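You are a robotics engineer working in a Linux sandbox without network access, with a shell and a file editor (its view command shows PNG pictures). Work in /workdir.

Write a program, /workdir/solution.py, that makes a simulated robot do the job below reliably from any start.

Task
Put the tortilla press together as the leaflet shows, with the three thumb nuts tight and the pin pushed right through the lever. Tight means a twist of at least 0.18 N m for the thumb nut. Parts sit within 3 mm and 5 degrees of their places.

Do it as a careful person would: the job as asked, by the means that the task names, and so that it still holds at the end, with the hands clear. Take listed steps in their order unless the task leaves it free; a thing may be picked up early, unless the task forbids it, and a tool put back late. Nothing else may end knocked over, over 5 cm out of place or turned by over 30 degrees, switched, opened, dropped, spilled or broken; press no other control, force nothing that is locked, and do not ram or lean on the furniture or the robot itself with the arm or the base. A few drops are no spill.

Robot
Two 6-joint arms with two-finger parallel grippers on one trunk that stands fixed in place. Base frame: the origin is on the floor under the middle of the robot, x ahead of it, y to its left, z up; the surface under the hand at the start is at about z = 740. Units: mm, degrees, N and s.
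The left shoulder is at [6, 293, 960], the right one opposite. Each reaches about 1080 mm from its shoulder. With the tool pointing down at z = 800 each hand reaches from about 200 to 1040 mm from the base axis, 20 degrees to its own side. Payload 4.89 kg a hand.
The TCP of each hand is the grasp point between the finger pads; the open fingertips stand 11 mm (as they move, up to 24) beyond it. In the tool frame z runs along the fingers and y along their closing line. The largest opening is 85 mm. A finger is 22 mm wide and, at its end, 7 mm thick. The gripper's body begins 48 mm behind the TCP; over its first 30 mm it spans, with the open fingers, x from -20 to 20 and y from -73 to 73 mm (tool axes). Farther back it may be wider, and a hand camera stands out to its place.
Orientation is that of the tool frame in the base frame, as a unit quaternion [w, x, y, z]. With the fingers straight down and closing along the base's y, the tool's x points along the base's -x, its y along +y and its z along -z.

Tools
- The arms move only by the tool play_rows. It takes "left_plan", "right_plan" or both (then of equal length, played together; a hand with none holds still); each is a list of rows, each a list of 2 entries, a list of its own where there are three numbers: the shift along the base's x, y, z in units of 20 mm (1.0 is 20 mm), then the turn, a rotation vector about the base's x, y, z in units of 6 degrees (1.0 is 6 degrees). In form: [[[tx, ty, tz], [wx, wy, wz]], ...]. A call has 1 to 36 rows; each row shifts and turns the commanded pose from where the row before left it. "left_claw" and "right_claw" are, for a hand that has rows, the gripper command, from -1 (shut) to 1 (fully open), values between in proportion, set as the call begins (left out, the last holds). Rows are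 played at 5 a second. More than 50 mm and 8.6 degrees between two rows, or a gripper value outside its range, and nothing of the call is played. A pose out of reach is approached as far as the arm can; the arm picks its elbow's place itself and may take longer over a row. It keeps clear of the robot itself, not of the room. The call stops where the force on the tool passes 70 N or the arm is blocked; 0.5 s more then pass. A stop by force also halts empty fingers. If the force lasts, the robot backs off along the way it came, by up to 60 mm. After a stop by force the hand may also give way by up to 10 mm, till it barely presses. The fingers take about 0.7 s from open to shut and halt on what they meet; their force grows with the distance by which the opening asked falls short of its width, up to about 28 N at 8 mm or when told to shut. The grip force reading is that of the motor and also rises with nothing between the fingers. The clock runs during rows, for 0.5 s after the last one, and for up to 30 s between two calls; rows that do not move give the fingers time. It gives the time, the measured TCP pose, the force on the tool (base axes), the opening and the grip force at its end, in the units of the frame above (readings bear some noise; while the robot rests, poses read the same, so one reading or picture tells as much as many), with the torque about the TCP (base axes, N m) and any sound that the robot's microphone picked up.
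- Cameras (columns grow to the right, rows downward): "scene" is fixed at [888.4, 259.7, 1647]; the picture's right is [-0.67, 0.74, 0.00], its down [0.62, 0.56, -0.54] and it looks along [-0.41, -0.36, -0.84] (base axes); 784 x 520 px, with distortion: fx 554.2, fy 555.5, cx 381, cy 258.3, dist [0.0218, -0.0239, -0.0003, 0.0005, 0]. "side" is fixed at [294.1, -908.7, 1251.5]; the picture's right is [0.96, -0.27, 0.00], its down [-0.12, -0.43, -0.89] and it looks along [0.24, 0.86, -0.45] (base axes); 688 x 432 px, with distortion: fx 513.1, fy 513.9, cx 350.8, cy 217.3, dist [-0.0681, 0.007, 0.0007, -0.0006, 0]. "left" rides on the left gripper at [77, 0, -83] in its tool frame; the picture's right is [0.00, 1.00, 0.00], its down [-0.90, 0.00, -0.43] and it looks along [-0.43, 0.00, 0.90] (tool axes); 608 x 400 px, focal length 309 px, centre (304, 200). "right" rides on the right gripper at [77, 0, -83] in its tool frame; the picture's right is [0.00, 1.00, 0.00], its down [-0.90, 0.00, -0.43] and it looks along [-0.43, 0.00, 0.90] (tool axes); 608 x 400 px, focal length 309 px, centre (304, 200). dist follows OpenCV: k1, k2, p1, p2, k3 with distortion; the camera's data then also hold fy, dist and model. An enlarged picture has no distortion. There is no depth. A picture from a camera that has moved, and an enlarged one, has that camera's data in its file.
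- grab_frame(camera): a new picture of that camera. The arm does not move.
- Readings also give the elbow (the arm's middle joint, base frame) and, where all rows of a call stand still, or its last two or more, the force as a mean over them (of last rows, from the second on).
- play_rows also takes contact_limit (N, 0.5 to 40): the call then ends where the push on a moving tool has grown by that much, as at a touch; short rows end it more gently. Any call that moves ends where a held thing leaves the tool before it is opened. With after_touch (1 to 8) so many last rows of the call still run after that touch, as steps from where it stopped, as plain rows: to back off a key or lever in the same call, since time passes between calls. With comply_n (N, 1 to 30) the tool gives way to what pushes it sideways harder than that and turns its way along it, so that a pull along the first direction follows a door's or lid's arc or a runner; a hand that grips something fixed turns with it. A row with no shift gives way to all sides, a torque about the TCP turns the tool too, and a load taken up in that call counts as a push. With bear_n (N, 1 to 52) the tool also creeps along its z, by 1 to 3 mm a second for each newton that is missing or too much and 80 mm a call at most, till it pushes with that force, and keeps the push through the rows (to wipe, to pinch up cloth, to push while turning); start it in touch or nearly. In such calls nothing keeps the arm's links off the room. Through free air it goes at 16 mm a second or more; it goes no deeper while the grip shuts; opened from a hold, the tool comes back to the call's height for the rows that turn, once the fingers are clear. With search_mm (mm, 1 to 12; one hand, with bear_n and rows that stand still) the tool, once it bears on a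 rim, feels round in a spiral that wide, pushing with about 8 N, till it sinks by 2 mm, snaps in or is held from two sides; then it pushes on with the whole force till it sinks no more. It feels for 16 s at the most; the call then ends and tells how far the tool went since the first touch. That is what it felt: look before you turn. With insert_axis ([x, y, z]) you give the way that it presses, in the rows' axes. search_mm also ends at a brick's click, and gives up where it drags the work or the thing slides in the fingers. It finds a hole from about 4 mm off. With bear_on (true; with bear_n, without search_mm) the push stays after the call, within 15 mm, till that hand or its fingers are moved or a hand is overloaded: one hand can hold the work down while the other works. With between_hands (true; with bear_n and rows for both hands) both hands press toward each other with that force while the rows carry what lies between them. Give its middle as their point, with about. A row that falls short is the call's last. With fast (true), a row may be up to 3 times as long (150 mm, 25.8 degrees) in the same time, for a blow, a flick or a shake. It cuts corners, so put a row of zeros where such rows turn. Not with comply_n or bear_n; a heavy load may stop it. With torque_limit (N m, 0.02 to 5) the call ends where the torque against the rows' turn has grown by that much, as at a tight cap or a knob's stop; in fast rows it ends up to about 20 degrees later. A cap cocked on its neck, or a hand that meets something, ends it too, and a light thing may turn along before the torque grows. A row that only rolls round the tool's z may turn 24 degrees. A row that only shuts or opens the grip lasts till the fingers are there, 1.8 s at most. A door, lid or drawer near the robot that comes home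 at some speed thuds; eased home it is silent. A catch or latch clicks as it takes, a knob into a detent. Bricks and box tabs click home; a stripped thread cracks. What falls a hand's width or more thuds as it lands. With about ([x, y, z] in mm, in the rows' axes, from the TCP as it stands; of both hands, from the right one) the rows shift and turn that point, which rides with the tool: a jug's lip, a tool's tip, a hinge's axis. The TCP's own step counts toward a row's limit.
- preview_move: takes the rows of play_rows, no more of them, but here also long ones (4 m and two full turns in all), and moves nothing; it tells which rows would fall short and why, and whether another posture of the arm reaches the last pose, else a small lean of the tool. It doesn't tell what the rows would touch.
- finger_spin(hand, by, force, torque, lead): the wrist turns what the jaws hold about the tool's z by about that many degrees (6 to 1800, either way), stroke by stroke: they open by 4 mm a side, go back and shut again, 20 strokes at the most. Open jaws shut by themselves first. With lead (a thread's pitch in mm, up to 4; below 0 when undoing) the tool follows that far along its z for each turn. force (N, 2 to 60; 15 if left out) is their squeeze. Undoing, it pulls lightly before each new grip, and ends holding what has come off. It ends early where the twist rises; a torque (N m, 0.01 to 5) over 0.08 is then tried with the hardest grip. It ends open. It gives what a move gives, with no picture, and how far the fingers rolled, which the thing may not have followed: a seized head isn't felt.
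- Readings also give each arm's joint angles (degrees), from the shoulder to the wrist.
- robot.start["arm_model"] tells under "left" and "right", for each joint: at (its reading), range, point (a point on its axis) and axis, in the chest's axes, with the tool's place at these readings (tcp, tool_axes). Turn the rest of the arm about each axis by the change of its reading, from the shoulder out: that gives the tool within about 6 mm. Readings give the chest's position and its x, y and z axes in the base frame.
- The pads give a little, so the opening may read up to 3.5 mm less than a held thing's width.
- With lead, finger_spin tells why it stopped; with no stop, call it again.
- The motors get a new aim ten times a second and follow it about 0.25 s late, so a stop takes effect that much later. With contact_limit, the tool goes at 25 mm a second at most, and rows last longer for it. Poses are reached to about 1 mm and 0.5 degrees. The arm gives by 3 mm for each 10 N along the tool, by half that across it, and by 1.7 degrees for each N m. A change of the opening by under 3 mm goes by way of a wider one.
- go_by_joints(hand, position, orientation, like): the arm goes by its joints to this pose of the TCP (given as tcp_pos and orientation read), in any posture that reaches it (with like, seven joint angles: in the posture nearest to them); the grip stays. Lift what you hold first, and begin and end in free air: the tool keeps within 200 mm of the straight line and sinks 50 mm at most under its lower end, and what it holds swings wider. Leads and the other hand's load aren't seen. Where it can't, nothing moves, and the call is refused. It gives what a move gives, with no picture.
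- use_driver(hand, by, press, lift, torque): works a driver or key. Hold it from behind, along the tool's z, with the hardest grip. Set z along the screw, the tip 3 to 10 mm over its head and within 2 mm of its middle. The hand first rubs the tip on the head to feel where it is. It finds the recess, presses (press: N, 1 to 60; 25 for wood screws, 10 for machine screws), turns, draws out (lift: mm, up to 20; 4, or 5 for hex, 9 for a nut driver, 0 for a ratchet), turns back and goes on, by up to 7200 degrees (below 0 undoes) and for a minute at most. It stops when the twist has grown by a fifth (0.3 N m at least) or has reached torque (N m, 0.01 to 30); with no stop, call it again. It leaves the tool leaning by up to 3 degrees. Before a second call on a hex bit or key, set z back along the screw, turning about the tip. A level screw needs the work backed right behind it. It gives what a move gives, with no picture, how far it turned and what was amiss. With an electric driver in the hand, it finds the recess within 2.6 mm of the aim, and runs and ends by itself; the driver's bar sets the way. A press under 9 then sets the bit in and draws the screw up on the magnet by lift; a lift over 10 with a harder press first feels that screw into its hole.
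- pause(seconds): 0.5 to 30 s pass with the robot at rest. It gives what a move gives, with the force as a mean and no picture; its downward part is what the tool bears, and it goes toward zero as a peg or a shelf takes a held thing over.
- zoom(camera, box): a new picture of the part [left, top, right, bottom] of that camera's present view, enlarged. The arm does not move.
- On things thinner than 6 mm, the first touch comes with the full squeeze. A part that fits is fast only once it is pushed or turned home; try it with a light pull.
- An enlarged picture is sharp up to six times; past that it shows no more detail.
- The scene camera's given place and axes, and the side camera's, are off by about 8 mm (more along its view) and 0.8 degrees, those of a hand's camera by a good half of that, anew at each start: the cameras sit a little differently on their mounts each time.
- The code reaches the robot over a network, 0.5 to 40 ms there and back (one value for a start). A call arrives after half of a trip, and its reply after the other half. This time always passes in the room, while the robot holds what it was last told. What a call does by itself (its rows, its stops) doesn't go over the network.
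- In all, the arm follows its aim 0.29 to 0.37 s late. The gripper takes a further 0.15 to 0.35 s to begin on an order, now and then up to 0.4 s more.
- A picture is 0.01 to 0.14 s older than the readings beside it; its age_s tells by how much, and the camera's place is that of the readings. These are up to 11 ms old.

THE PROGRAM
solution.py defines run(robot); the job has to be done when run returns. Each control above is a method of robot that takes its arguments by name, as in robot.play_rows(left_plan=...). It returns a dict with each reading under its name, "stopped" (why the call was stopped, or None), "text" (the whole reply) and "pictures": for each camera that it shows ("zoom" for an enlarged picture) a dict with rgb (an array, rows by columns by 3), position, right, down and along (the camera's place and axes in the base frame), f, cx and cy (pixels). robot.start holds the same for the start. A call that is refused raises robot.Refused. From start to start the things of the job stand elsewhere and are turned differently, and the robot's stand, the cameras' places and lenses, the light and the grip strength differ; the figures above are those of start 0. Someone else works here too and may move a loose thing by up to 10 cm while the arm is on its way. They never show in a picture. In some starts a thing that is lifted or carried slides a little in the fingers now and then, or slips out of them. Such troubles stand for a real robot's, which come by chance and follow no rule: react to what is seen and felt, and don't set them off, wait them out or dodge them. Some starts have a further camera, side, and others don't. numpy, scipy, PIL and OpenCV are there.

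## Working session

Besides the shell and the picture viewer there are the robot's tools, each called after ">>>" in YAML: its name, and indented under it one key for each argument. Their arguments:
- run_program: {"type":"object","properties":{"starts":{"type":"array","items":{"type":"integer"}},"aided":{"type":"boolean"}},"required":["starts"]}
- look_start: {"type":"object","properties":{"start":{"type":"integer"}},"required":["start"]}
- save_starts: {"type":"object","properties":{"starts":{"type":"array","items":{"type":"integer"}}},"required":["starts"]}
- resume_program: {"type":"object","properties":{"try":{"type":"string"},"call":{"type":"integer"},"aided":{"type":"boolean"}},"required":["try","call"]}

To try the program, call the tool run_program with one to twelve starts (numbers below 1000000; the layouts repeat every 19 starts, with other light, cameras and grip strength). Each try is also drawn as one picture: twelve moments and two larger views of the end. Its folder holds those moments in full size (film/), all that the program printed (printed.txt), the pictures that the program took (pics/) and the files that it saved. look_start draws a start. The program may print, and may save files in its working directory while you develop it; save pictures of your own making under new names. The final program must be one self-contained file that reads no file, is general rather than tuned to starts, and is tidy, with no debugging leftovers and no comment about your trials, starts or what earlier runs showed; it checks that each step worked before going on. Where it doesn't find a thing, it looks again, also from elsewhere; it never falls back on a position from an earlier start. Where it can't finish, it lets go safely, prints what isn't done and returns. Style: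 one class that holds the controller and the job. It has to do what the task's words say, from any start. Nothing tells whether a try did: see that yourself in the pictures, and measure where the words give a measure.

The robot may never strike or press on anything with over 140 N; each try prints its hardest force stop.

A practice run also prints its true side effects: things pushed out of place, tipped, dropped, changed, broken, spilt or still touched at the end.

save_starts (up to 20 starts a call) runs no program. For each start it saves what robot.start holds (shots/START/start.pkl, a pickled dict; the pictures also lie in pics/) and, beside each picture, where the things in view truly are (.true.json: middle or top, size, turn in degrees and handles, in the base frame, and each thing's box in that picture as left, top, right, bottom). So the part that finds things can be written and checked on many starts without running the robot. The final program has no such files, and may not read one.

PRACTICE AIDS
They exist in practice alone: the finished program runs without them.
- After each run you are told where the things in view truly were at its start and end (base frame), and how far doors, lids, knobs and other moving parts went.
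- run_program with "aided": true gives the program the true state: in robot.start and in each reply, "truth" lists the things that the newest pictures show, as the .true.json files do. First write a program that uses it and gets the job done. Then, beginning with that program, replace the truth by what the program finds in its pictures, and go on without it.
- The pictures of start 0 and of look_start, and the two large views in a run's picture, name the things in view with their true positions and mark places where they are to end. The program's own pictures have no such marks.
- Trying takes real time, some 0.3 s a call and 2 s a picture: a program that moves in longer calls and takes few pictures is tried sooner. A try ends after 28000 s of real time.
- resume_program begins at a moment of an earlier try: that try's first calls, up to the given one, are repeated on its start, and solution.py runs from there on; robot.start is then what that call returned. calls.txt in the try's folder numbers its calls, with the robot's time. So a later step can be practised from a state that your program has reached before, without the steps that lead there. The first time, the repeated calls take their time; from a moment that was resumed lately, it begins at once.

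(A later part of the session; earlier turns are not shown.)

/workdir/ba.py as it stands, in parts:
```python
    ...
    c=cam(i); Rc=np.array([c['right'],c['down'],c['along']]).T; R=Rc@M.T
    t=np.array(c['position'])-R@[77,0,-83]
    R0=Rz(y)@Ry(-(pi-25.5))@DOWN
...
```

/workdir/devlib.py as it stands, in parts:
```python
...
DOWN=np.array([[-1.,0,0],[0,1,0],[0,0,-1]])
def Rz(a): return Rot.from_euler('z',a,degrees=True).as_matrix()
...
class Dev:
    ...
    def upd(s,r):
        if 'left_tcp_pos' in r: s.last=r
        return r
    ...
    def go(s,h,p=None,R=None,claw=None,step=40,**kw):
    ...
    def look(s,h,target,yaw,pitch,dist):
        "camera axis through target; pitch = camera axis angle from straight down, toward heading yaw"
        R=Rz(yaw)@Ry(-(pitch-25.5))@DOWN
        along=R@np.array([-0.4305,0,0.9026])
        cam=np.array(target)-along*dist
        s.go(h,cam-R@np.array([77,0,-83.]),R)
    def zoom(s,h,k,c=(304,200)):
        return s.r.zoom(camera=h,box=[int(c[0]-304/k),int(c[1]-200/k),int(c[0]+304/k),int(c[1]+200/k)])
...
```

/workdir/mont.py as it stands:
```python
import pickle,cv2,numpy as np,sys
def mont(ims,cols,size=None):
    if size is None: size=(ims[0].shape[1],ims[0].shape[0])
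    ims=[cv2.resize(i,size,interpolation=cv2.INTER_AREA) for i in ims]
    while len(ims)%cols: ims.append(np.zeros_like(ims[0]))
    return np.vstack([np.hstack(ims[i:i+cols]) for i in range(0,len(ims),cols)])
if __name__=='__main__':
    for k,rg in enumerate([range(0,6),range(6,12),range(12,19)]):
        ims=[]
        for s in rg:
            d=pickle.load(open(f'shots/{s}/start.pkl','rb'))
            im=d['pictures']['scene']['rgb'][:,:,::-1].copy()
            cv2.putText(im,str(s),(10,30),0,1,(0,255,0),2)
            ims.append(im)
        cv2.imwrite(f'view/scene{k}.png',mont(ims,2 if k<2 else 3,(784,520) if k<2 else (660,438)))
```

```bash
cd /workdir; mkdir -p src; cat > src/a_geom.py <<'E'
import itertools
from types import SimpleNamespace

import cv2
import numpy as np
from scipy.spatial.transform import Rotation

X, Y, Z = np.eye(3)


# ---------------------------------------------------------------- poses (4 x 4, mm)

def unit(v):
    return v / np.maximum(np.linalg.norm(v, axis=-1, keepdims=True), 1e-9)


def shift(*v):
    pose = np.eye(4)
    pose[:3, 3] = np.hstack(v)
    return pose


def turn(axis, degrees=1.0):
    pose = np.eye(4)
    pose[:3, :3] = Rotation.from_rotvec(np.multiply(axis, degrees), degrees=True).as_matrix()
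    return pose


def frame(x, y, z, origin):
    pose = np.eye(4)
    pose[:3] = np.column_stack([x, y, z, origin])
    return pose


def inv(pose):
    return np.linalg.inv(pose)


def carry(pose, points):
    return np.asarray(points, float) @ pose[:3, :3].T + pose[:3, 3]


def turn_between(a, b):
    """The rotation vector, in degrees and base axes, that turns pose a into pose b."""
    return Rotation.from_matrix(b[:3, :3] @ a[:3, :3].T).as_rotvec(degrees=True)


def nudge(pose, twist, centre):
    """The pose shifted by twist[:3] and turned about centre by twist[3:] degrees."""
    return shift(centre + twist[:3]) @ turn(twist[3:]) @ shift(-centre) @ pose


def heading(v):
    return np.degrees(np.arctan2(v[1], v[0]))


def wrap(degrees):
    return (degrees + 180.0) % 360.0 - 180.0


def lean(v):
    """The angle of a unit vector from straight up."""
    return np.degrees(np.arccos(np.clip(v[2], -1, 1)))


# ---------------------------------------------------------------- shapes

def prism(outline, axis, low, high, paint):
    """A convex outline in the two other coordinates, drawn out along one coordinate axis."""
    outline = np.asarray(outline, float)
    ends = [np.insert(outline, axis, at, axis=1) for at in (low, high)]
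    corners = np.vstack(ends)
    nexts = [np.roll(end, -1, axis=0) for end in ends]
    sides = unit(np.cross(nexts[0] - ends[0], np.eye(3)[axis]))
    sides *= np.sign(np.sum(sides * (ends[0] - corners.mean(0)), axis=1))[:, None]
    normals = np.vstack([sides, -np.eye(3)[axis], np.eye(3)[axis]])
    edges = [*zip(ends[0], nexts[0]), *zip(ends[1], nexts[1]), *zip(*ends)]
    return SimpleNamespace(corners=corners, normals=normals, offsets=(corners @ normals.T).max(0),
                           edges=edges, paint=paint, round=None)


def box(xs, ys, zs, paint):
    return prism([(xs[0], ys[0]), (xs[1], ys[0]), (xs[1], ys[1]), (xs[0], ys[1])], 2, *zs, paint)


def rod(axis, at, low, high, radii, paint, rims=()):
    """A cylinder or cone along a coordinate axis; rims lists the ends (0, 1) that show an edge."""
    radii = np.broadcast_to(np.asarray(radii, float), 2)
    along = np.eye(3)[axis]
    centres = np.array([np.insert(np.asarray(at, float), axis, v) for v in (low, high)])
    angles = np.arange(12) * np.pi / 6
    spokes = np.insert(np.column_stack([np.cos(angles), np.sin(angles)]), axis, 0, axis=1)
    corners = np.vstack([c + r * spokes for c, r in zip(centres, radii)])
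    normals = np.vstack([unit(spokes + along * (radii[0] - radii[1]) / (high - low)), -along, along])
    offsets = (corners @ normals.T).max(0)
    offsets[:12] -= 0.05 * radii.max()
    edges = [e for end in rims for e in ring(axis, at, (low, high)[end], radii[end])]
    return SimpleNamespace(corners=corners, normals=normals, offsets=offsets, edges=edges,
                           paint=paint, round=(centres, radii))


def ring(axis, at, level, radius):
    count = 16 if radius < 6 else 32
    angles = np.arange(count + 1) * 2 * np.pi / count
    flat = np.add(at, radius / np.cos(np.pi / count) * np.column_stack([np.cos(angles), np.sin(angles)]))
    points = np.insert(flat, axis, level, axis=1)
    return list(zip(points[:-1], points[1:]))


def depth_in(solids, points):
    """How deep each point lies in the solids; below zero, about how far it is from them."""
    return np.max([(s.offsets - points @ s.normals.T).min(-1) for s in solids], axis=0)


def shape(solids, holes=(), spacing=2.5, **more):
    """A part's model: its solids, and points with directions on every edge that can show."""
    points, tangents, line = [], [], []
    edges = [e for s in solids for e in s.edges]
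    for k, (a, b) in enumerate([*edges, *itertools.chain(*holes)]):
        length = np.linalg.norm(b - a)
        count = max(1, int(length / (spacing * max(1, length / 100))))
        on_edge = a + (b - a) * (np.arange(count)[:, None] + 0.5) / count
        tangent = (b - a) / length
        if k < len(edges) and length > 3:
            u = unit(np.cross(tangent, [0.31, 0.53, 0.79]))
            angles = (np.arange(48) + 0.37) * np.pi / 24
            around = 0.4 * (np.outer(np.cos(angles), u) + np.outer(np.sin(angles), np.cross(tangent, u)))
            filled = (depth_in(solids, on_edge[:, None] + around) > 0).mean(1)
            on_edge = on_edge[(np.abs(filled - 0.5) > 0.03) & (filled < 0.9)]
        points.extend(on_edge)
        tangents.extend([tangent] * len(on_edge))
        line.extend([k] * len(on_edge))
    corners = np.vstack([s.corners for s in solids])
    return SimpleNamespace(solids=solids, points=np.reshape(points, (-1, 3)), line=np.array(line, int),
                           tangents=np.reshape(tangents, (-1, 3)), corners=corners,
                           middle=(corners.min(0) + corners.max(0)) / 2, **more)


def hidden(solids, eye, points):
    """Whether a solid stands between the eye and each point."""
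    result = np.zeros(len(points), bool)
    for s in solids:
        room = s.offsets - 0.15 - s.normals @ eye
        rate = (points - eye) @ s.normals.T
        at = room / np.where(np.abs(rate) < 1e-9, 1e-9, rate)
        enter = np.where(rate <= -1e-9, at, 0).max(1)
        leave = np.where(rate > -1e-9, at, 1).min(1)
        result |= enter < np.minimum(leave, 1)
    return result


def visible_edges(model, eye):
    """Points and directions of the edges and round outlines that an eye in the part's frame sees."""
    points, tangents, line = [model.points], [model.tangents], [model.line]
    for k, s in enumerate(model.solids):
        if s.round is not None:
            (a, b), radii = s.round
            side = unit(np.cross(b - a, eye - a))
            count = max(2, int(np.linalg.norm(b - a) / 2))
            share = (np.arange(count)[:, None] + 0.5) / count
            for sign in (-1, 1):
                p, q = a + sign * radii[0] * side, b + sign * radii[1] * side
                points.append(p + (q - p) * share)
                tangents.append(np.tile(unit(q - p), (count, 1)))
                line.append(np.full(count, 1000 + 2 * k + (sign > 0)))
    points, tangents, line = np.vstack(points), np.vstack(tangents), np.concatenate(line)
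    seen = ~hidden(model.solids, eye, points)
    return points[seen], tangents[seen], line[seen]

E
cat > src/b_models.py <<'E'

# ---------------------------------------------------------------- the parts

def base_shape():
    solids = [box((-132.5, 132.5), (-85, 85), (0, 24), "dark"),
              prism([(76, 24), (87, 24), (87, 38), (84, 41), (76, 41)], 1, -55, 55, "dark"),
              box((87, 95), (-55, 55), (24, 29), "dark"),
              prism([(95, 24), (131, 24), (131, 41), (98, 41), (95, 38)], 1, -55, 55, "dark"),
              rod(2, (114, 0), 41, 66, 3, "steel", [1])]
    for side in (-1, 1):
        solids += [rod(2, (114, 34 * side), 41, 48, 3, "steel"), rod(2, (-112, 60 * side), 24, 50, 3, "steel", [1])]
    return shape(solids)


def plate_shape():
    solids = [box((-75, 75), (-75, 75), (0, 18), "light"),
              prism([(-58, 18), (58, 18), (58, 38), (24, 53), (-24, 53), (-58, 38)], 0, -5, 27, "dark"),
              rod(1, (103, 9), -57, 57, 3.5, "steel")]
    for low in (-75, 57):
        solids.append(prism([(75, 0), (108, 0), (112, 4), (112, 14), (108, 18), (75, 18)], 1, low, low + 18, "light"))
    return shape(solids)


def block_shape():
    holes = [ring(2, (10.5, y), z, 4) for y in (-34, 0, 34) for z in (0, 12)]
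    return shape([box((-27.5, 27.5), (-48, 48), (0, 12), "dark")], holes)


def fork_shape():
    solids = [box((-17, 17), (-76, 76), (0, 12), "dark"), box((-17, 17), (-25, 25), (12, 52), "dark"),
              box((-17, 17), (-25, -12), (52, 80), "dark"), box((-17, 17), (12, 25), (52, 80), "dark")]
    holes = [ring(2, (0, y), z, 4) for y in (-60, 60) for z in (0, 12)]
    holes += [ring(1, (0, 64), y, 5) for y in (-25, -12, 12, 25)]
    return shape(solids, holes)


def lever_shape():
    solids = [box((-123, 62), (-11, 11), (-11, 11), "light"), rod(0, (0, 0), 62, 72, 8, "red"),
              rod(0, (0, 0), 72, 104, (8, 10.5), "red"), rod(0, (0, 0), 104, 114, 10.5, "red"),
              rod(0, (0, 0), 114, 123, (10.5, 4), "red", [1])]
    return shape(solids, [ring(1, (-110, 0), y, 5) for y in (-11, 11)])


def pin_shape():
    return shape([rod(0, (0, 0), -20, 0, 9.5, "black", [0, 1]), rod(0, (0, 0), 0, 51, 4, "steel"),
                  rod(0, (0, 0), 51, 58, (4, 1.5), "steel", [1])], spacing=1.5)


def nut_shape():
    return shape([rod(2, (0, 0), -8.5, 8.5, 13.5, "brass", [0, 1])], [ring(2, (0, 0), z, 3.2) for z in (-8.5, 8.5)])


PARTS = {"base": base_shape(), "plate": plate_shape(), "block": block_shape(), "fork": fork_shape(),
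         "lever": lever_shape(), "pin": pin_shape(), "nut": nut_shape()}

E
cat > src/c_edges.py <<'E'

# ---------------------------------------------------------------- pictures

def make_view(picture, mount=np.eye(4)):
    """A picture with its camera's pose; mount corrects the camera's place on the hand."""
    axes = Rotation.from_matrix(np.column_stack([picture[k] for k in ("right", "down", "along")]))
    told = frame(*axes.as_matrix().T, picture["position"])
    return SimpleNamespace(rgb=cv2.GaussianBlur(picture["rgb"].astype(np.float32), (0, 0), 0.7), told=told,
                           pose=told @ mount, f=picture["f"], centre=np.array([picture["cx"], picture["cy"]]) - 0.5,
                           blockers=[])


def project(view, points):
    local = (points - view.pose[:3, 3]) @ view.pose[:3, :3]
    return view.f * local[..., :2] / np.maximum(local[..., 2:], 1.0) + view.centre


def sample(image, pixels):
    flat = pixels.reshape(len(pixels), -1, 2).astype(np.float32)
    values = cv2.remap(image, flat, None, cv2.INTER_LINEAR, borderMode=cv2.BORDER_REPLICATE)
    return values.reshape(pixels.shape[:-1] + image.shape[2:])


def inside(view, pixels, margin=0):
    return np.all((pixels >= margin) & (pixels <= np.array(view.rgb.shape[1::-1]) - 1 - margin), axis=-1)


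def match_edges(model, pose, view, reach, others=()):
    """Seeks the picture's edge across each visible model edge, up to reach mm away.

    Gives the model points, the way across each edge, the miss along it in mm, and a weight.
    """
    eye = view.pose[:3, 3]
    points, tangents, line = visible_edges(model, carry(inv(pose), eye))
    points, tangents = carry(pose, points), tangents @ pose[:3, :3].T
    keep = inside(view, project(view, points), 3) & ((points - eye) @ view.pose[:3, 2] > 20)
    keep &= np.abs(np.sum(tangents * unit(points - eye), axis=1)) < 0.97
    for solids, at in [*view.blockers, *others]:
        back = inv(at)
        keep[keep] = ~hidden(solids, carry(back, eye), carry(back, points[keep]))
    points, tangents, line = points[keep], tangents[keep], line[keep]
    if len(points) < 6:
        return None
    across = unit(np.cross(points - eye, tangents))
    pixels = project(view, points)
    along = unit(project(view, points + tangents) - pixels)
    normal = along[:, ::-1] * [-1, 1]
    scale = np.sum((project(view, points + across) - pixels) * normal, axis=1)
    normal, scale = normal * np.sign(scale)[:, None], np.abs(scale)
    half = int(np.ceil(max(2.0, reach * np.median(scale))))
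    steps = np.arange(-half - 2, half + 3)
    spots = (pixels[:, None, None] + steps[:, None, None] * normal[:, None, None]
             + np.array([-1.5, 0, 1.5])[:, None] * along[:, None, None])
    colours = sample(view.rgb, spots).mean(2)
    slope = np.linalg.norm(colours[:, 2:] - colours[:, :-2], axis=2)
    contrast = slope / (np.linalg.norm(colours[:, 1:-1], axis=2) + 40)
    peak = (slope[:, 1:-1] >= slope[:, :-2]) & (slope[:, 1:-1] > slope[:, 2:])
    merit = peak * np.tanh(contrast[:, 1:-1] / 0.12) * np.exp(-1.2 * (steps[2:-2] / half) ** 2)
    best, rows = merit.argmax(1), np.arange(len(points))
    left, top, right = (slope[rows, best + k] for k in range(3))
    offset = steps[best + 2] + np.clip(0.5 * (right - left) / np.maximum(2 * top - left - right, 1e-6), -0.5, 0.5)
    weight = peak[rows, best] * np.clip((contrast[rows, best + 1] - 0.015) / 0.06, 0, 1)
    return SimpleNamespace(points=points, across=across, miss=offset / scale, weight=weight, scale=scale, line=line)


def edge_equations(match, centre, reach):
    """The normal equations for a twist about centre that brings the model onto the matched edges."""
    rows = np.hstack([match.across, np.radians(np.cross(match.points - centre, match.across))])
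    spread = 0.12 + 0.4 / match.scale
    weight = match.weight / spread ** 2 / (1 + (match.miss / np.maximum(0.3 * reach, spread)) ** 2) ** 2
    weight /= np.maximum(1, np.bincount(match.line)[match.line] / 8) ** 0.5
    return rows.T @ (rows * weight[:, None]), rows.T @ (weight * match.miss)

E
cat > dv.py <<'E'
import glob,json,pickle,sys,time
for f in sorted(glob.glob('/workdir/src/[a-f]_*.py')): exec(compile(open(f).read(),f,'exec'))
np.set_printoptions(suppress=True,precision=2,linewidth=160)
from mont import mont
def loadpic(run,i,cam='*'):
    f=glob.glob(f'/workdir/runs/{run}*/pics/{i:03d}_{cam}.json')[0]
    p=json.load(open(f)); p['rgb']=cv2.imread(f[:-4]+'png')[:,:,::-1]; return p
def overlay(view,items,k=1):
    im=np.ascontiguousarray(np.clip(view.rgb[:,:,::-1],0,255).astype(np.uint8))
    if k!=1: im=cv2.resize(im,None,fx=k,fy=k,interpolation=cv2.INTER_CUBIC)
    for m,T in items:
        p,t,l=visible_edges(m,carry(inv(T),view.pose[:3,3]))
        for u in (project(view,carry(T,p))+.5)*k-.5:
            if abs(u).max()<5000: cv2.circle(im,(int(round(u[0]*16)),int(round(u[1]*16))),12,(0,255,0),-1,cv2.LINE_AA,4)
    return im
E
cat > geo.py <<'E'
from dv import *
V={'base':('r',[4,5,6,8,9,10,12,13,14,18,19,20,26,27,28],shift(499,-22,740)@turn(Z,-1)),
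'fork':('r',[34,40,47,56],shift(620,-270,748)@turn(Z,-6)),
'pin':('r',[35,41,48,57],shift(546,-250,766)@turn(Z,84)@shift(-19,0,0)),
'lever':('r',[33,36,39,42,46,49,50,55,58,59],shift(496,-371,759)@turn(Z,-6)),
'nut':('r',[37,43,51,60],shift(517,-321,756.5)),
'plate':('l',[63,64,65,69,70,71,74,75,76,81,82,83],shift(429,208,748)@turn(Z,-2)@shift(-18.5,0,0)),
'block':('l',[66,72,77,84],shift(591,203,748)@turn(Z,-2))}
mount={'r':shift(-1.25,-1,-3.1)@turn([-.14,.23,-.09]),'l':np.eye(4)}
views={n:[make_view(loadpic('003',i)) for i in v[1]] for n,v in V.items()}
T={n:v[2] for n,v in V.items()}
names=list(V)
def adj(view,c):
    R=view.pose[:3,:3]; d=c-view.pose[:3,3]; A=np.zeros((6,6)); A[:3,:3]=R; A[3:,3:]=R
    A[:3,3:]=np.radians(np.cross(R.T,d).T); return A
for reach in [5,4,4,3,3,2,2,1.5,1.5,1,1,1,1]:
    N=6*len(names)+12; H=np.eye(N)*.01; g=np.zeros(N)
    for k,n in enumerate(names):
        h=V[n][0]; c=carry(T[n],PARTS[n].middle); o=6*len(names)+6*(h=='l')
        for v in views[n]:
            v.pose=v.told@mount[h]
            m=match_edges(PARTS[n],T[n],v,reach)
            if m is None: continue
            a,b=edge_equations(m,c,reach); J=np.zeros((6,N)); J[:,6*k:6*k+6]=np.eye(6); J[:,o:o+6]=-adj(v,c)
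            H+=J.T@a@J; g+=J.T@b
        if n!='pin': H[6*k+3,6*k+3]+=1e6;H[6*k+4,6*k+4]+=1e6
    x=np.linalg.solve(H,g)
    for k,n in enumerate(names): T[n]=nudge(T[n],x[6*k:6*k+6],carry(T[n],PARTS[n].middle))
    for j,h in enumerate('rl'):
        d=x[6*len(names)+6*j:][:6]; mount[h]=mount[h]@shift(d[:3])@turn(d[3:])
for h in 'rl': print(h,mount[h][:3,3],turn_between(np.eye(4),mount[h]))
pickle.dump((T,mount),open('geo.pkl','wb'))
for n in names:
    print(n,T[n][:3,3],turn_between(np.eye(4),T[n]))
    if n not in sys.argv: continue
    ms=[]
    for v in views[n]:
        v.pose=v.told@mount[V[n][0]]; m=match_edges(PARTS[n],T[n],v,2)
        if m is not None and v.f>500: ms.append(m)
    P=carry(inv(T[n]),np.vstack([m.points for m in ms])); A=np.vstack([m.across for m in ms])@T[n][:3,:3]
    miss,w,line=[np.concatenate([getattr(m,k) for m in ms]) for k in('miss','weight','line')]
    M=PARTS[n]
    for l in np.unique(line):
        s=line==l
        if w[s].sum()<8 or l>=1000: continue
        ww=w[s].copy()
        for it in range(8):
            Hh=A[s].T@(A[s]*ww[:,None]); d=np.linalg.solve(Hh+np.eye(3)*.05,A[s].T@(ww*miss[s])); r=miss[s]-A[s]@d; ww=w[s]/(1+(r/.2)**2)
        q=M.points[M.line==l]
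        print('  ',q.mean(0).round(1),'dir',np.abs(M.tangents[M.line==l][0]).argmax(),'d',d.round(1),'n %.0f/%d'%(ww.sum(),s.sum()),'cond %.1f'%np.sort(np.linalg.eigvalsh(Hh))[1])
    ims=[overlay(v,[(M,T[n])]) for v in views[n] if v.f>500][:6]
    cv2.imwrite(f'view/{n}.png',mont(ims,2 if len(ims)<5 else 3))
E
time python3 geo.py base fork block
```

```text
r [-2.88 -1.06 -2.51] [-0.14  0.5  -0.4 ]
l [ 1.76 -2.33 -0.68] [ 0.13 -0.66  0.21]
base [498.91 -23.02 739.77] [-0.    0.01 -0.98]
   [132.5   0.    0. ] dir 1 d [ 0.1 -0.  -0. ] n 26/27 cond 0.0
   [-132.5    0.     0. ] dir 1 d [-0.3 -0.  -0.1] n 6/38 cond 0.0
   [  0. -85.  24.] dir 0 d [ 0.  -0.2  0.3] n 70/107 cond 7.7
   [132.5   0.   24. ] dir 1 d [ 0.2 -0.  -0.4] n 52/68 cond 6.8
   [ 0. 85. 24.] dir 0 d [ 0.  -0.2  0.3] n 85/113 cond 6.2
   [-132.5    0.    24. ] dir 1 d [-0.5 -0.   1.1] n 103/181 cond 16.2
   [132.5  85.   12. ] dir 2 d [0.2 0.  0. ] n 8/9 cond 0.0
   [ 81.5 -55.   24. ] dir 0 d [0.  0.1 1.4] n 8/8 cond 0.4
   [ 80. -55.  41.] dir 0 d [-0.   0.2 -0.1] n 7/15 cond 0.8
   [ 76.  -55.   32.5] dir 2 d [-0.2  0.1  0. ] n 17/30 cond 3.6
   [80. 55. 41.] dir 0 d [ 0.  -0.3 -0.4] n 7/15 cond 1.0
   [76.  55.  32.5] dir 2 d [-0.  0.  0.] n 16/24 cond 3.3
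   [76.  0. 24.] dir 1 d [-0.  -0.   1.2] n 116/160 cond 5.5
   [87.  0. 38.] dir 1 d [ 0.1 -0.  -3.3] n 85/160 cond 7.2
   [84.  0. 41.] dir 1 d [-0.6 -0.   0.7] n 147/200 cond 18.6
   [76.  0. 41.] dir 1 d [-0.1 -0.  -0.2] n 130/200 cond 15.8
   [ 91. -55.  29.] dir 0 d [0.  0.1 1.8] n 5/9 cond 0.6
   [95.  0. 29.] dir 1 d [-0.5 -0.   3.5] n 114/120 cond 1.0
   [87.  0. 29.] dir 1 d [-1.   0.   0.2] n 22/40 cond 0.0
   [113. -55.  24.] dir 0 d [-0.   0.2  1.4] n 22/24 cond 1.1
   [114.5 -55.   41. ] dir 0 d [ 0.  -0.1  0.2] n 43/62 cond 9.5
   [ 95.  -55.   33.8] dir 2 d [ 0.2  0.2 -0. ] n 7/11 cond 2.3
   [113.  55.  24.] dir 0 d [-0.  -0.5  0.3] n 14/14 cond 0.0
   [131.   55.   32.5] dir 2 d [-0.1  0.1 -0. ] n 10/12 cond 1.1
   [114.5  55.   41. ] dir 0 d [ 0.   0.1 -0.1] n 38/65 cond 7.6
   [95.  55.  33.8] dir 2 d [ 0.6 -0.2 -0. ] n 7/11 cond 1.6
   [131.   0.  24.] dir 1 d [-0.1  0.   0. ] n 33/33 cond 0.0
   [131.   0.  41.] dir 1 d [-0.   0.  -0.1] n 138/186 cond 11.0
   [98.  0. 41.] dir 1 d [ 0.   0.  -0.1] n 127/200 cond 13.0
   [95.  0. 38.] dir 1 d [0.4 0.  0.6] n 162/200 cond 19.8
fork [ 620.26 -270.63  748.25] [-0.    0.   -5.62]
   [-17.   0.   0.] dir 1 d [ 0.   0.  -0.4] n 128/147 cond 10.1
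   [ -0. -76.  12.] dir 0 d [ 0.  -0.7 -0.3] n 30/33 cond 2.1
   [17. -0. 12.] dir 1 d [ 0.3 -0.  -1.2] n 65/68 cond 5.5
   [ 0. 76. 12.] dir 0 d [ 0.   0.4 -0.6] n 19/29 cond 0.6
   [-17.   0.  12.] dir 1 d [ 0.2  0.  -1.3] n 79/95 cond 6.7
   [-17. -76.   6.] dir 2 d [ 0.1 -0.7 -0. ] n 12/12 cond 2.5
   [-17.  76.   6.] dir 2 d [0.  0.3 0. ] n 8/8 cond 2.0
   [ -0. -25.  12.] dir 0 d [-0.   0.6  0.7] n 13/15 cond 0.6
   [ 0. 25. 12.] dir 0 d [ 0.  -0.7  0.6] n 12/13 cond 0.0
   [17.  0. 52.] dir 1 d [ 0.2  0.  -0.2] n 19/19 cond 2.5
   [-17.   0.  52.] dir 1 d [ 0.6 -0.  -0.7] n 29/40 cond 2.9
   [-17. -25.  32.] dir 2 d [ 0.1  0.8 -0. ] n 27/48 cond 10.4
   [ 17. -25.  32.] dir 2 d [-0.5  0.2  0. ] n 16/16 cond 0.0
   [17. 25. 32.] dir 2 d [-0.6 -0.4  0. ] n 15/16 cond 0.0
   [-17.  25.  32.] dir 2 d [-0.  -1.2 -0. ] n 38/48 cond 16.3
   [  0. -12.  52.] dir 0 d [-0.   0.1  1.2] n 18/19 cond 1.9
   [ -0. -25.  80.] dir 0 d [-0.   0.8  0.1] n 43/52 cond 15.5
   [ 17.  -18.5  80. ] dir 1 d [ 0.4  0.  -0.4] n 17/20 cond 1.6
   [  0. -12.  80.] dir 0 d [0.  0.  0.1] n 41/52 cond 14.5
   [-17.  -18.5  80. ] dir 1 d [ 0.4  0.  -0.6] n 15/20 cond 1.9
   [-17. -25.  66.] dir 2 d [0.1 0.9 0. ] n 22/33 cond 10.4
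   [ 17. -25.  66.] dir 2 d [-0.2  0.7  0. ] n 13/14 cond 2.5
   [ 17. -12.  66.] dir 2 d [-0.   0.1 -0. ] n 9/9 cond 0.8
   [-17. -12.  66.] dir 2 d [0.1 0.1 0. ] n 21/33 cond 7.3
   [-0. 12. 52.] dir 0 d [-0.  -0.2  1.2] n 25/28 cond 0.9
   [-0. 12. 80.] dir 0 d [-0.   0.   0.1] n 43/52 cond 14.0
   [17.  18.5 80. ] dir 1 d [ 0.3  0.  -0.4] n 17/20 cond 1.6
   [ 0. 25. 80.] dir 0 d [ 0. -1.  0.] n 42/52 cond 14.2
   [-17.   18.5  80. ] dir 1 d [ 0.3 -0.  -0.6] n 15/20 cond 1.9
   [-17.  12.  66.] dir 2 d [ 0.1 -0.   0. ] n 23/33 cond 7.3
   [17. 12. 66.] dir 2 d [-0.1  0.   0. ] n 19/19 cond 5.4
   [17. 25. 66.] dir 2 d [-0.4 -0.2  0. ] n 10/11 cond 0.0
   [-17.  25.  66.] dir 2 d [ 0. -1.  0.] n 28/33 cond 11.5
pin [ 543.58 -269.87  765.59] [49.8  44.98 75.61]
lever [ 496.57 -372.94  759.8 ] [ 0.    0.   -5.63]
nut [ 516.72 -322.46  756.92] [ 0.   -0.   -8.09]
plate [409.91 209.7  747.5 ] [ 0.    0.   -2.23]
block [590.55 200.58 744.77] [ 0.   -0.   -2.52]
   [ 0. 48.  0.] dir 0 d [-0.  0. -0.] n 13/22 cond 0.0
   [-27.5  -0.    0. ] dir 1 d [ 0.7  0.  -1.2] n 44/152 cond 0.7
   [  0. -48.  12.] dir 0 d [ 0.  -0.9  1.7] n 18/88 cond 4.1
   [27.5  0.  12. ] dir 1 d [ 1.8  0.  -1.1] n 49/152 cond 0.9
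   [ 0. 48. 12.] dir 0 d [-0.  -1.6 -0.4] n 16/88 cond 1.3
   [-27.5  -0.   12. ] dir 1 d [ 1.2  0.  -2.8] n 50/152 cond 0.7
   [-27.5  48.    6. ] dir 2 d [0.4 0.7 0. ] n 2/16 cond 0.8
real	0m18.290s
user	0m5.012s
sys	0m11.243s
```

```bash
cd /workdir; export OMP_NUM_THREADS=1 OPENBLAS_NUM_THREADS=1; sed -i '1i import os; os.environ["OMP_NUM_THREADS"]=os.environ["OPENBLAS_NUM_THREADS"]="1"' dv.py; python3 - <<'E'
import re
s=open('src/b_models.py').read()
s=s.replace('(0, 24), "dark")','(0, 25), "dark")').replace('(76, 24), (87, 24)','(76, 25), (87, 25)').replace('(24, 29)','(25, 30)').replace('(95, 24), (131, 24)','(95, 25), (131, 25)').replace('24, 50, 3','25, 51, 3')
s=s.replace('(0, 12), "dark"), box((-17, 17), (-25, 25), (12, 52)','(0, 11), "dark"), box((-17, 17), (-24, 24), (11, 52)').replace('(-25, -12)','(-24, -12)').replace('(12, 25)','(12, 24)').replace('(-25, -12, 12, 25)','(-24, -12, 12, 24)').replace('for y in (-60, 60) for z in (0, 12)','for y in (-60, 60) for z in (0, 11)')
open('src/b_models.py','w').write(s)
s=open('geo.py').read()
s=s.replace("if n!='pin':","if n=='pin': H[6*k+4,6*k+4]+=1e4\n        else:").replace("[5,4,4,3,3,2,2,1.5,1.5,1,1,1,1]","[7,6,5,4,4,3,3,2,2,1.5,1.5,1,1,1,1]")
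open('geo.py','w').write(s)
E
python3 geo.py plate lever pin nut block | grep -v '^  '; python3 -c "
import cv2,numpy as np
a=[cv2.imread(f'view/{n}.png') for n in('plate','lever')]
cv2.imwrite('view/a.png',np.vstack(a))"
```

```text
r [-2.81 -1.18 -2.36] [-0.17  0.48 -0.33]
l [-5.17  1.11 -2.07] [ 0.66  0.26 -0.31]
base [498.85 -23.01 739.87] [-0.    0.   -1.07]
fork [ 620.3  -270.75  748.37] [-0.    0.   -5.66]
pin [ 543.62 -269.91  765.55] [ 0.22 -0.2  84.36]
lever [ 494.9  -372.59  759.9 ] [ 0.   0.  -5.7]
nut [ 516.71 -322.33  756.98] [-0.   -0.   -0.55]
plate [410.59 207.35 749.39] [-0.    0.   -1.21]
block [590.97 202.81 748.42] [ 0.   -0.   -1.07]
```

View /workdir/view/a.png

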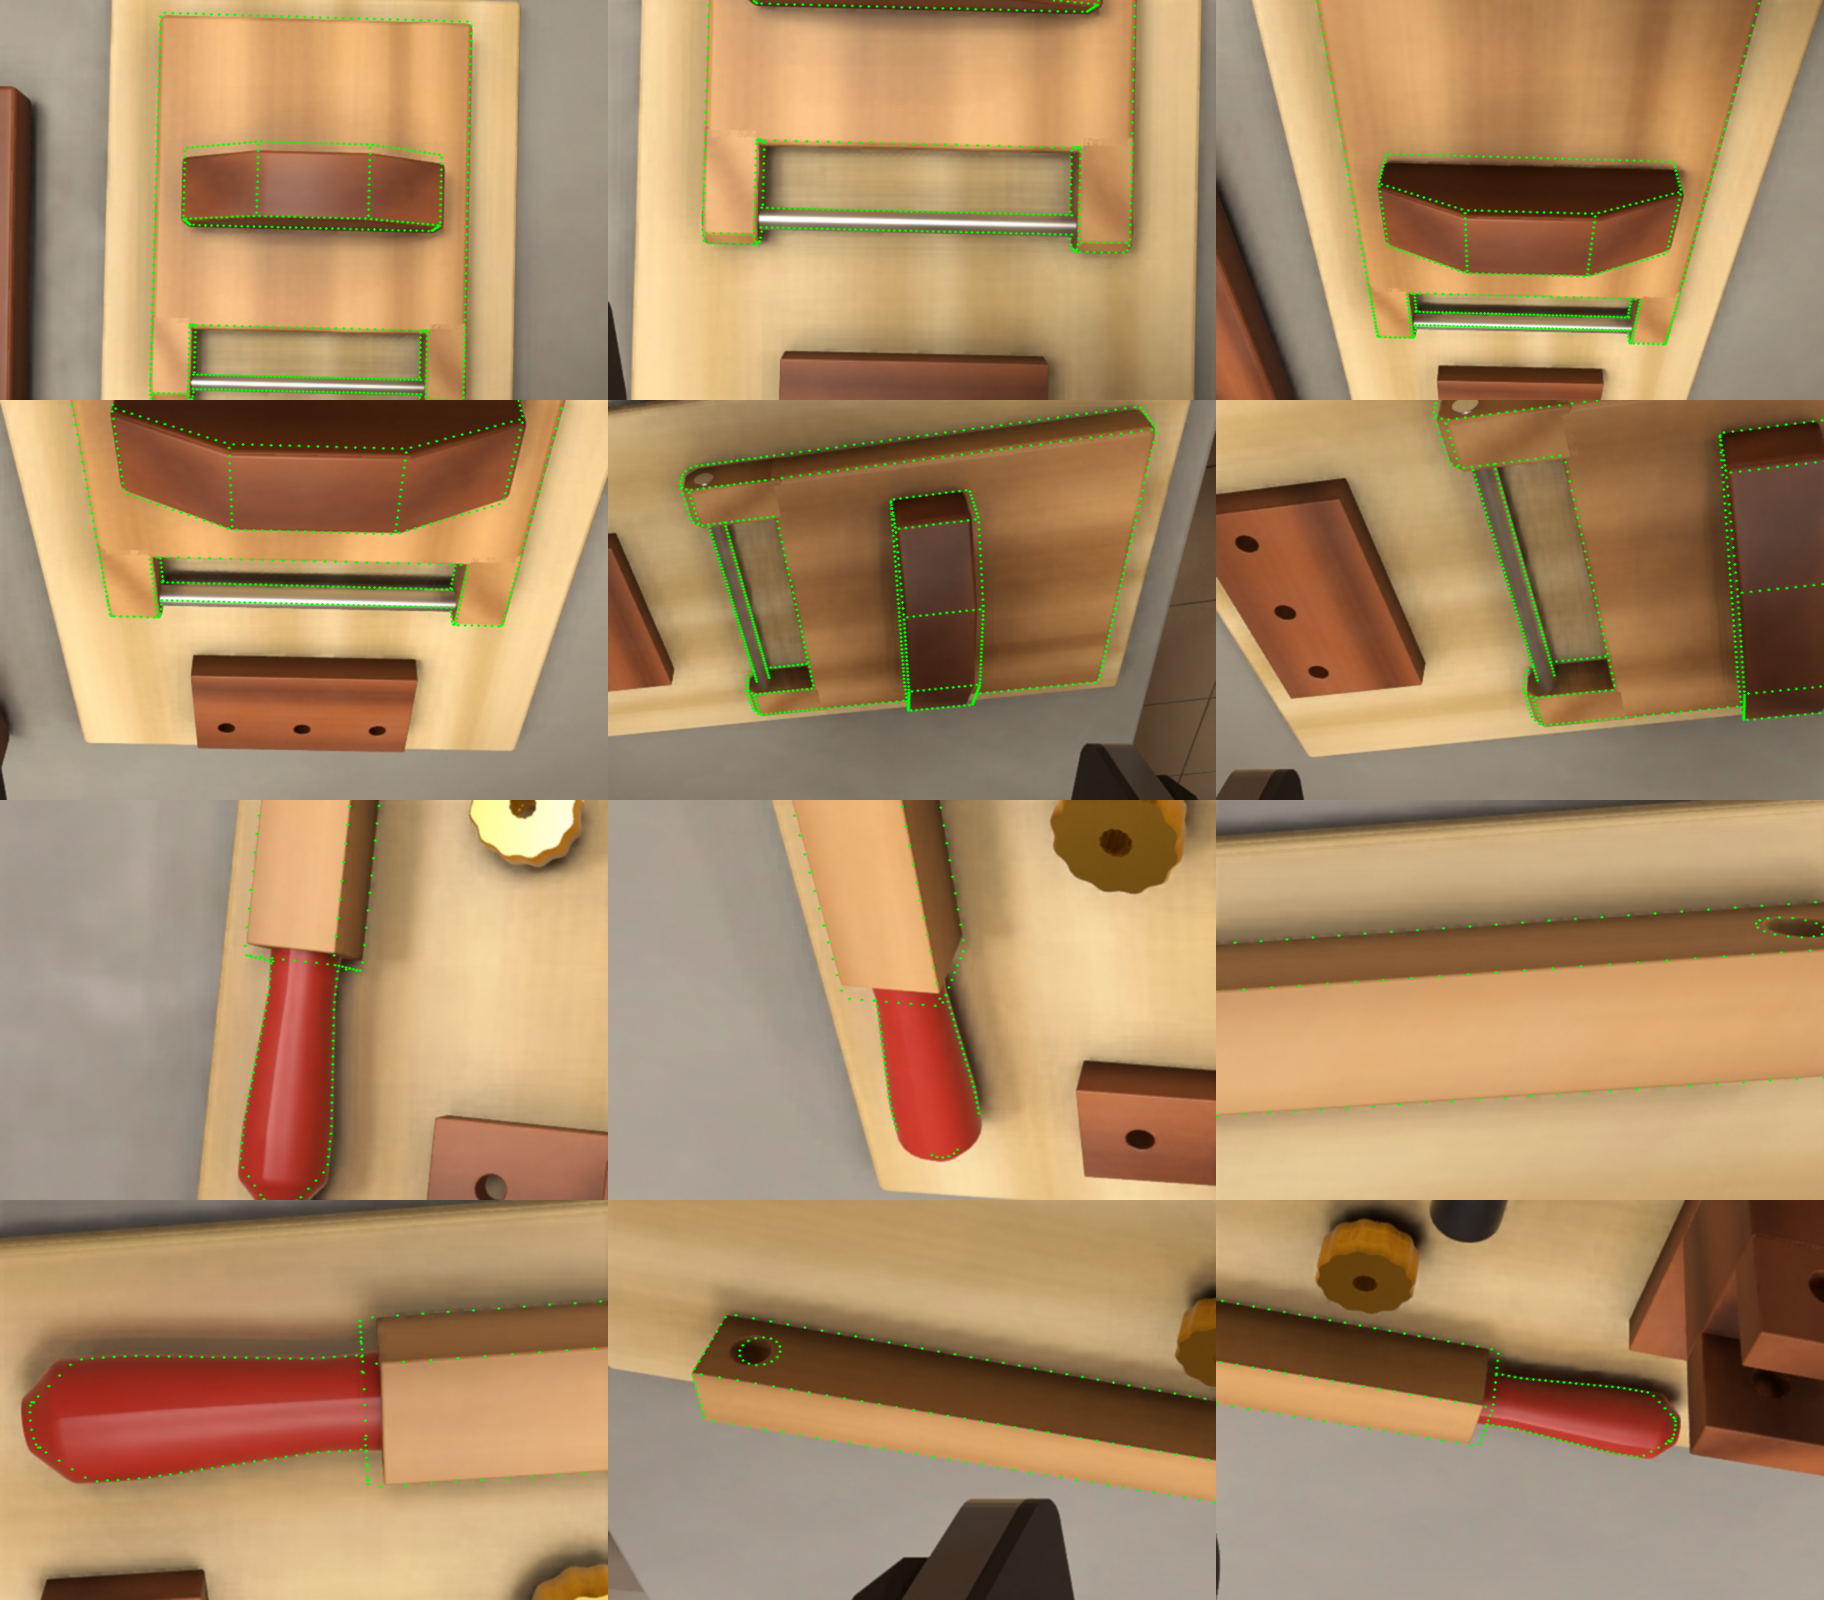

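```bash
cd /workdir; cat > geo2.py <<'E'
from dv import *
from types import SimpleNamespace as NS
def base(p):
    s=[box((-p.L,p.L),(-p.W,p.W),(0,p.H),"d"),prism([(p.x0,p.H),(p.g0,p.H),(p.g0,p.T-p.cz),(p.g0-p.cx,p.T),(p.x0,p.T)],1,-p.w,p.w,"d"),
       box((p.g0,p.g1),(-p.w,p.w),(p.H,p.gb),"d"),prism([(p.g1,p.H),(p.x1,p.H),(p.x1,p.T),(p.g1+p.cx,p.T),(p.g1,p.T-p.cz)],1,-p.w,p.w,"d"),rod(2,(p.sx,0),p.T,p.st,p.sr,"s",[1])]
    for k in(-1,1): s+=[rod(2,(p.sx,p.dy*k),p.T,p.dt,p.dr,"s"),rod(2,(p.fx,p.fy*k),p.H,p.ft,p.sr,"s",[1])]
    return s,[]
def plate(p):
    s=[box((-75,p.x1),(-p.W,p.W),(0,p.H),"l"),prism([(-p.rw,p.H),(p.rw,p.H),(p.rw,p.rh),(p.tw,p.T),(-p.tw,p.T),(-p.rw,p.rh)],0,p.r0,p.r1,"d"),rod(1,(p.ax,p.az),-p.e,p.e,p.ar,"s")]
    for lo,hi in((-p.W,-p.e),(p.e,p.W)): s.append(prism([(p.x1,0),(p.E-p.c,0),(p.E,p.c),(p.E,p.H-p.c),(p.E-p.c,p.H),(p.x1,p.H)],1,lo,hi,"l"))
    return s,[]
def block(p): return [box((-p.L,p.L),(-p.W,p.W),(0,p.H),"d")],[ring(2,(p.hx,y),p.H,p.r) for y in(-p.hy,0,p.hy)]
def fork(p):
    return [box((-p.D,p.D),(-p.W,p.W),(0,p.H),"d"),box((-p.D,p.D),(-p.t,p.t),(p.H,p.sb),"d"),box((-p.D,p.D),(-p.t,-p.s),(p.sb,p.T),"d"),box((-p.D,p.D),(p.s,p.t),(p.sb,p.T),"d")],[ring(2,(p.hx,y),p.H,p.r) for y in(-p.hy,p.hy)]+[ring(1,(p.px,p.pz),y,p.pr) for y in(-p.t,-p.s,p.s,p.t)]
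def lever(p):
    return [box((-123,p.x1),(-p.W,p.W),(-p.H,p.H),"l"),rod(0,(0,0),p.x1,72,(p.r0,p.r1),"r"),rod(0,(0,0),72,104,(p.r1,p.r2),"r"),rod(0,(0,0),104,p.x2,(p.r2,p.r3),"r"),rod(0,(0,0),p.x2,p.x3,(p.r3,p.r4),"r",[1])],[ring(1,(p.hx,p.hz),y,p.r) for y in(-p.W,p.W)]
def pin(p): return [rod(0,(0,0),-p.k,0,p.R,"b",[0,1]),rod(0,(0,0),0,p.x1,p.r,"s"),rod(0,(0,0),p.x1,p.x2,(p.r,p.r2),"s",[1])],[]
def nut(p): return [rod(2,(0,0),-p.h,p.h,p.R,"b",[0,1])],[ring(2,(0,0),p.h,p.r)]
P={'base':(base,dict(L=132.5,W=85,H=25,x0=76,g0=87,g1=95,gb=30,T=41,cz=3,cx=3,w=55,x1=131,sx=114,st=66,sr=3,dy=34,dt=48,dr=3,fx=-112,fy=60,ft=51)),
'plate':(plate,dict(x1=75,W=75,H=18,rw=58,rh=38,tw=24,T=52,r0=-2,r1=27,ax=103,az=9,e=57,ar=3.5,E=112,c=4)),
'block':(block,dict(L=27.5,W=48,H=12,hx=10.5,hy=34,r=4)),
'fork':(fork,dict(D=17,W=76,H=11,t=24,sb=52,s=12,T=80,hx=0,hy=60,r=4,px=0,pz=64,pr=5)),
'lever':(lever,dict(x1=59,W=11,H=11,r0=8,r1=8,r2=10.5,r3=10.5,r4=4,x2=115,x3=124,hx=-112,hz=0,r=4.5)),
'pin':(pin,dict(k=20,R=9.5,x1=51,r=4,x2=58,r2=1.5)),'nut':(nut,dict(h=8.3,R=13.5,r=3.2))}
V={'base':('r',[4,5,6,8,9,10,12,13,14,18,19,20,26,27,28]),'fork':('r',[34,40,47,56]),'pin':('r',[35,41,48,57]),'lever':('r',[33,36,39,42,46,49,50,55,58,59]),'nut':('r',[37,43,51,60]),'plate':('l',[63,64,65,69,70,71,74,75,76,81,82,83]),'block':('l',[66,72,77,84])}
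T,mount=pickle.load(open('geo.pkl','rb'))
views={n:[make_view(loadpic('003',i)) for i in v[1]] for n,v in V.items()}
names=list(V)
def adj(view,c):
    R=view.pose[:3,:3]; d=c-view.pose[:3,3]; A=np.zeros((6,6)); A[:3,:3]=R; A[3:,3:]=R
    A[:3,3:]=np.radians(np.cross(R.T,d).T); return A
def segs(f,p,eye):
    s,h=f(NS(**p)); E={k:e for k,e in enumerate([e for q in s for e in q.edges]+[e for r in h for e in r])}
    for k,q in enumerate(s):
        if q.round is not None:
            (a,b),r=q.round; side=unit(np.cross(b-a,eye-a))
            for sg in(-1,1): E[1000+2*k+(sg>0)]=(a+sg*r[0]*side,b+sg*r[1]*side)
    return E
off={};N=12
for n in names: off[n]=N; N+=6+len(P[n][1])
for reach in [2.5,2,2,1.5,1.5,1.2,1,1,.8,.8]:
    H=np.eye(N)*.5; g=np.zeros(N)
    for n in names:
        f,p=P[n]; M=shape(*f(NS(**p)),spacing=1.5); h=V[n][0]; c=carry(T[n],M.middle); o=6*(h=='l'); k=off[n]
        for v in views[n]:
            v.pose=v.told@mount[h]; m=match_edges(M,T[n],v,reach)
            if m is None: continue
            J=np.zeros((len(m.miss),N)); rows=np.hstack([m.across,np.radians(np.cross(m.points-c,m.across))])
            J[:,k:k+6]=rows; J[:,o:o+6]=-rows@adj(v,c)
            eye=carry(inv(T[n]),v.pose[:3,3]); E0=segs(f,p,eye); q=carry(inv(T[n]),m.points); A=m.across@T[n][:3,:3]
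            e0=np.array([E0[l] for l in m.line]); t=(np.sum((q-e0[:,0])*(e0[:,1]-e0[:,0]),1)/np.sum((e0[:,1]-e0[:,0])**2,1))[:,None]
            for j,key in enumerate(p):
                E1=segs(f,{**p,key:p[key]+.01},eye); d=(np.array([E1[l] for l in m.line])-e0)/.01
                J[:,k+6+j]=np.sum(A*(d[:,0]*(1-t)+d[:,1]*t),1)
            sp=.1+.4/m.scale; w=m.weight/sp**2/(1+(m.miss/np.maximum(.3*reach,sp))**2)**2
            w/=np.maximum(1,np.bincount(m.line)[m.line]/8)**.5
            w*=np.where((q[:,2]<.1)&(n not in('pin','nut','lever')),.1,1)
            H+=J.T@(J*w[:,None]); g+=J.T@(w*m.miss)
        if n!='pin': H[k+3,k+3]+=1e7;H[k+4,k+4]+=1e7
        z0={'base':740,'fork':748,'plate':748,'block':748}.get(n)
        if z0: H[k+2,k+2]+=1e4; g[k+2]+=1e4*(z0-T[n][2,3])
    x=np.linalg.solve(H,g); sd=np.sqrt(np.diag(np.linalg.inv(H)))
    for n in names:
        k=off[n]; f,p=P[n]; T[n]=nudge(T[n],x[k:k+6],carry(T[n],shape(*f(NS(**p))).middle))
        for j,key in enumerate(p): p[key]+=x[k+6+j]
    for j,h in enumerate('rl'): mount[h]=mount[h]@shift(x[6*j:6*j+3])@turn(x[6*j+3:6*j+6])
for h in 'rl': print(h,mount[h][:3,3],turn_between(np.eye(4),mount[h]))
for n in names: print(n,T[n][:3,3],round(heading(T[n][:3,0]),2),' '.join(f'{k}={v:.2f}'+('?' if sd[off[n]+6+j]>.15 else '') for j,(k,v) in enumerate(P[n][1].items())))
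E
time python3 geo2.py
```

```text
r [-3.31 -1.01 -5.97] [-0.13  0.57 -0.29]
l [-3.97 -0.72 -7.74] [ 0.45 -0.03  0.39]
base [498.58 -22.92 740.  ] -1.07 L=134.08? W=85.46 H=24.96 x0=77.04 g0=87.33 g1=96.76 gb=30.48 T=40.90 cz=2.54 cx=2.52 w=55.51 x1=132.61? sx=115.53? st=66.55 sr=2.96 dy=34.59 dt=48.00? dr=3.08 fx=-112.45? fy=60.98 ft=49.93
fork [ 620.76 -270.91  748.  ] -5.65 D=17.17 W=77.47 H=11.44 t=24.30 sb=52.42 s=12.13 T=81.02 hx=-0.09 hy=61.13 r=4.01 px=-0.02 pz=65.16 pr=4.72
pin [ 543.03 -270.43  765.98] 84.26 k=19.77 R=9.50 x1=52.37? r=4.08 x2=59.11 r2=1.88
lever [ 492.45 -373.78  759.42] -5.65 x1=61.10? W=11.04 H=10.96 r0=8.44 r1=7.99 r2=10.69 r3=10.85 r4=5.00 x2=120.47? x3=127.30? hx=-111.84 hz=0.42 r=4.88
nut [ 515.96 -323.    756.61] -8.42 h=8.65 R=13.12 r=3.39
plate [408.27 208.15 748.  ] -1.9 x1=77.28? W=76.86? H=18.81 rw=60.23? rh=38.21 tw=24.20? T=53.31 r0=-1.28? r1=29.00? ax=105.88? az=10.09 e=57.49 ar=4.05 E=114.69? c=3.93
block [592.15 202.09 748.  ] -1.81 L=27.82 W=48.78 H=13.05 hx=10.58 hy=34.65 r=3.98
real	0m29.294s
user	0m24.130s
sys	0m4.646s
```

```bash
cd /workdir; python3 - <<'E'
s=open('geo2.py').read()
s=s.replace("        z0={","""        for key,val in {'base':dict(L=132.4,W=85),'fork':dict(W=76,D=17,T=80),'block':dict(W=48,L=27.5),'plate':dict(E=112),'pin':{},'nut':{},'lever':dict(x3=123)}[n].items():
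            j=k+6+list(p).index(key); H[j,j]+=3e3; g[j]+=3e3*(val-p[key])
        z0={""").replace("if z0: H[k+2,k+2]+=1e4; g[k+2]+=1e4*","if z0: H[k+2,k+2]+=1e1; g[k+2]+=1e1*").replace("[2.5,2,2,","[2,2,2,2,2,").replace("x3=124","x3=123")
open('geo2.py','w').write(s)
E
python3 geo2.py
```

```text
r [-3.17 -0.95 -2.39] [-0.12  0.55 -0.29]
l [-3.82 -0.63 -2.94] [ 0.46 -0.05  0.42]
base [498.3  -22.94 739.94] -1.07 L=132.40 W=84.98 H=24.96? x0=76.51 g0=86.67 g1=96.00 gb=30.49? T=40.77? cz=2.50 cx=2.49 w=54.92 x1=131.47 sx=114.58 st=66.16? sr=2.92 dy=34.22 dt=48.00? dr=3.04 fx=-110.97 fy=60.33 ft=49.66?
fork [ 620.29 -270.79  748.4 ] -5.66 D=16.99 W=76.01 H=11.56 t=24.00 sb=51.74 s=11.99 T=80.00 hx=-0.15 hy=60.43 r=3.98 px=0.01 pz=64.32 pr=4.66
pin [ 543.5  -270.33  766.15] 84.26 k=19.40 R=9.40 x1=51.76? r=4.04 x2=58.42 r2=1.87
lever [ 494.95 -372.58  759.63] -5.67 x1=58.92 W=10.91 H=10.83 r0=8.19 r1=8.06 r2=10.72 r3=10.65 r4=6.02 x2=117.70? x3=123.00 hx=-112.01 hz=0.42 r=4.82
nut [ 516.74 -322.27  756.88] -10.18 h=8.49 R=12.94 r=3.35
plate [410.35 208.14 748.24] -1.93 x1=75.59 W=75.74 H=18.57? rw=59.39 rh=37.67? tw=23.88? T=52.62? r0=-2.34 r1=27.51 ax=103.25 az=10.13? e=56.67 ar=4.00 E=112.00 c=3.91
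block [590.49 202.08 749.04] -1.84 L=27.47 W=48.01 H=12.10 hx=10.42 hy=34.14 r=3.93
```

```bash
cd /workdir; cat > exp2.py <<'E'
def run(robot):
    d=Dev(robot)
    def rel(v,w=(0,0,0),n=1,**kw):
        p0,R0=d.pose('right')
        r=d.upd(robot.play_rows(right_plan=[[[a/20/n for a in v],[a/6/n for a in w]]]*n,**kw))
        p,R=d.pose('right'); print('rel',v,w,'->',(p-p0).round(1),Rot.from_matrix(R@R0.T).as_rotvec(degrees=True).round(2),r['clock'],r['right_contact_force'],r['right_finger_gap'],r['right_gripper_force'])
    for T in ([500,-200,950],[450,-60,900]):
        for k in range(4): d.go('right',T,Rz(10)@DOWN)
    for k in range(2): rel([0,0,0])
    for k in range(3): rel([.5,0,0])
    for k in range(3): rel([-.5,0,0])
    for k in range(5): rel([0,0,-5])
    for k in range(2): rel([0,0,25])
    for k in range(2): rel([0,0,-25],n=5)
    for k in range(2): rel([0,0,0],[0,0,.5])
    d.go('right',[600,-150,1000],Rz(90)@DOWN)
    d.go('left',[520,200,1040],Rz(-90)@DOWN)
    d.look('left',[600,-150,1040],-90,88,330)
    for c in (1,0,-.3,-1):
        rel([0,0,0],n=5,right_claw=c)
        d.zoom('left',2); robot.grab_frame(camera='right')
    d.go('right',None,DOWN); d.zoom('left',2)
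E
cat devlib.py exp2.py > solution.py
```

```text
(no output)
```

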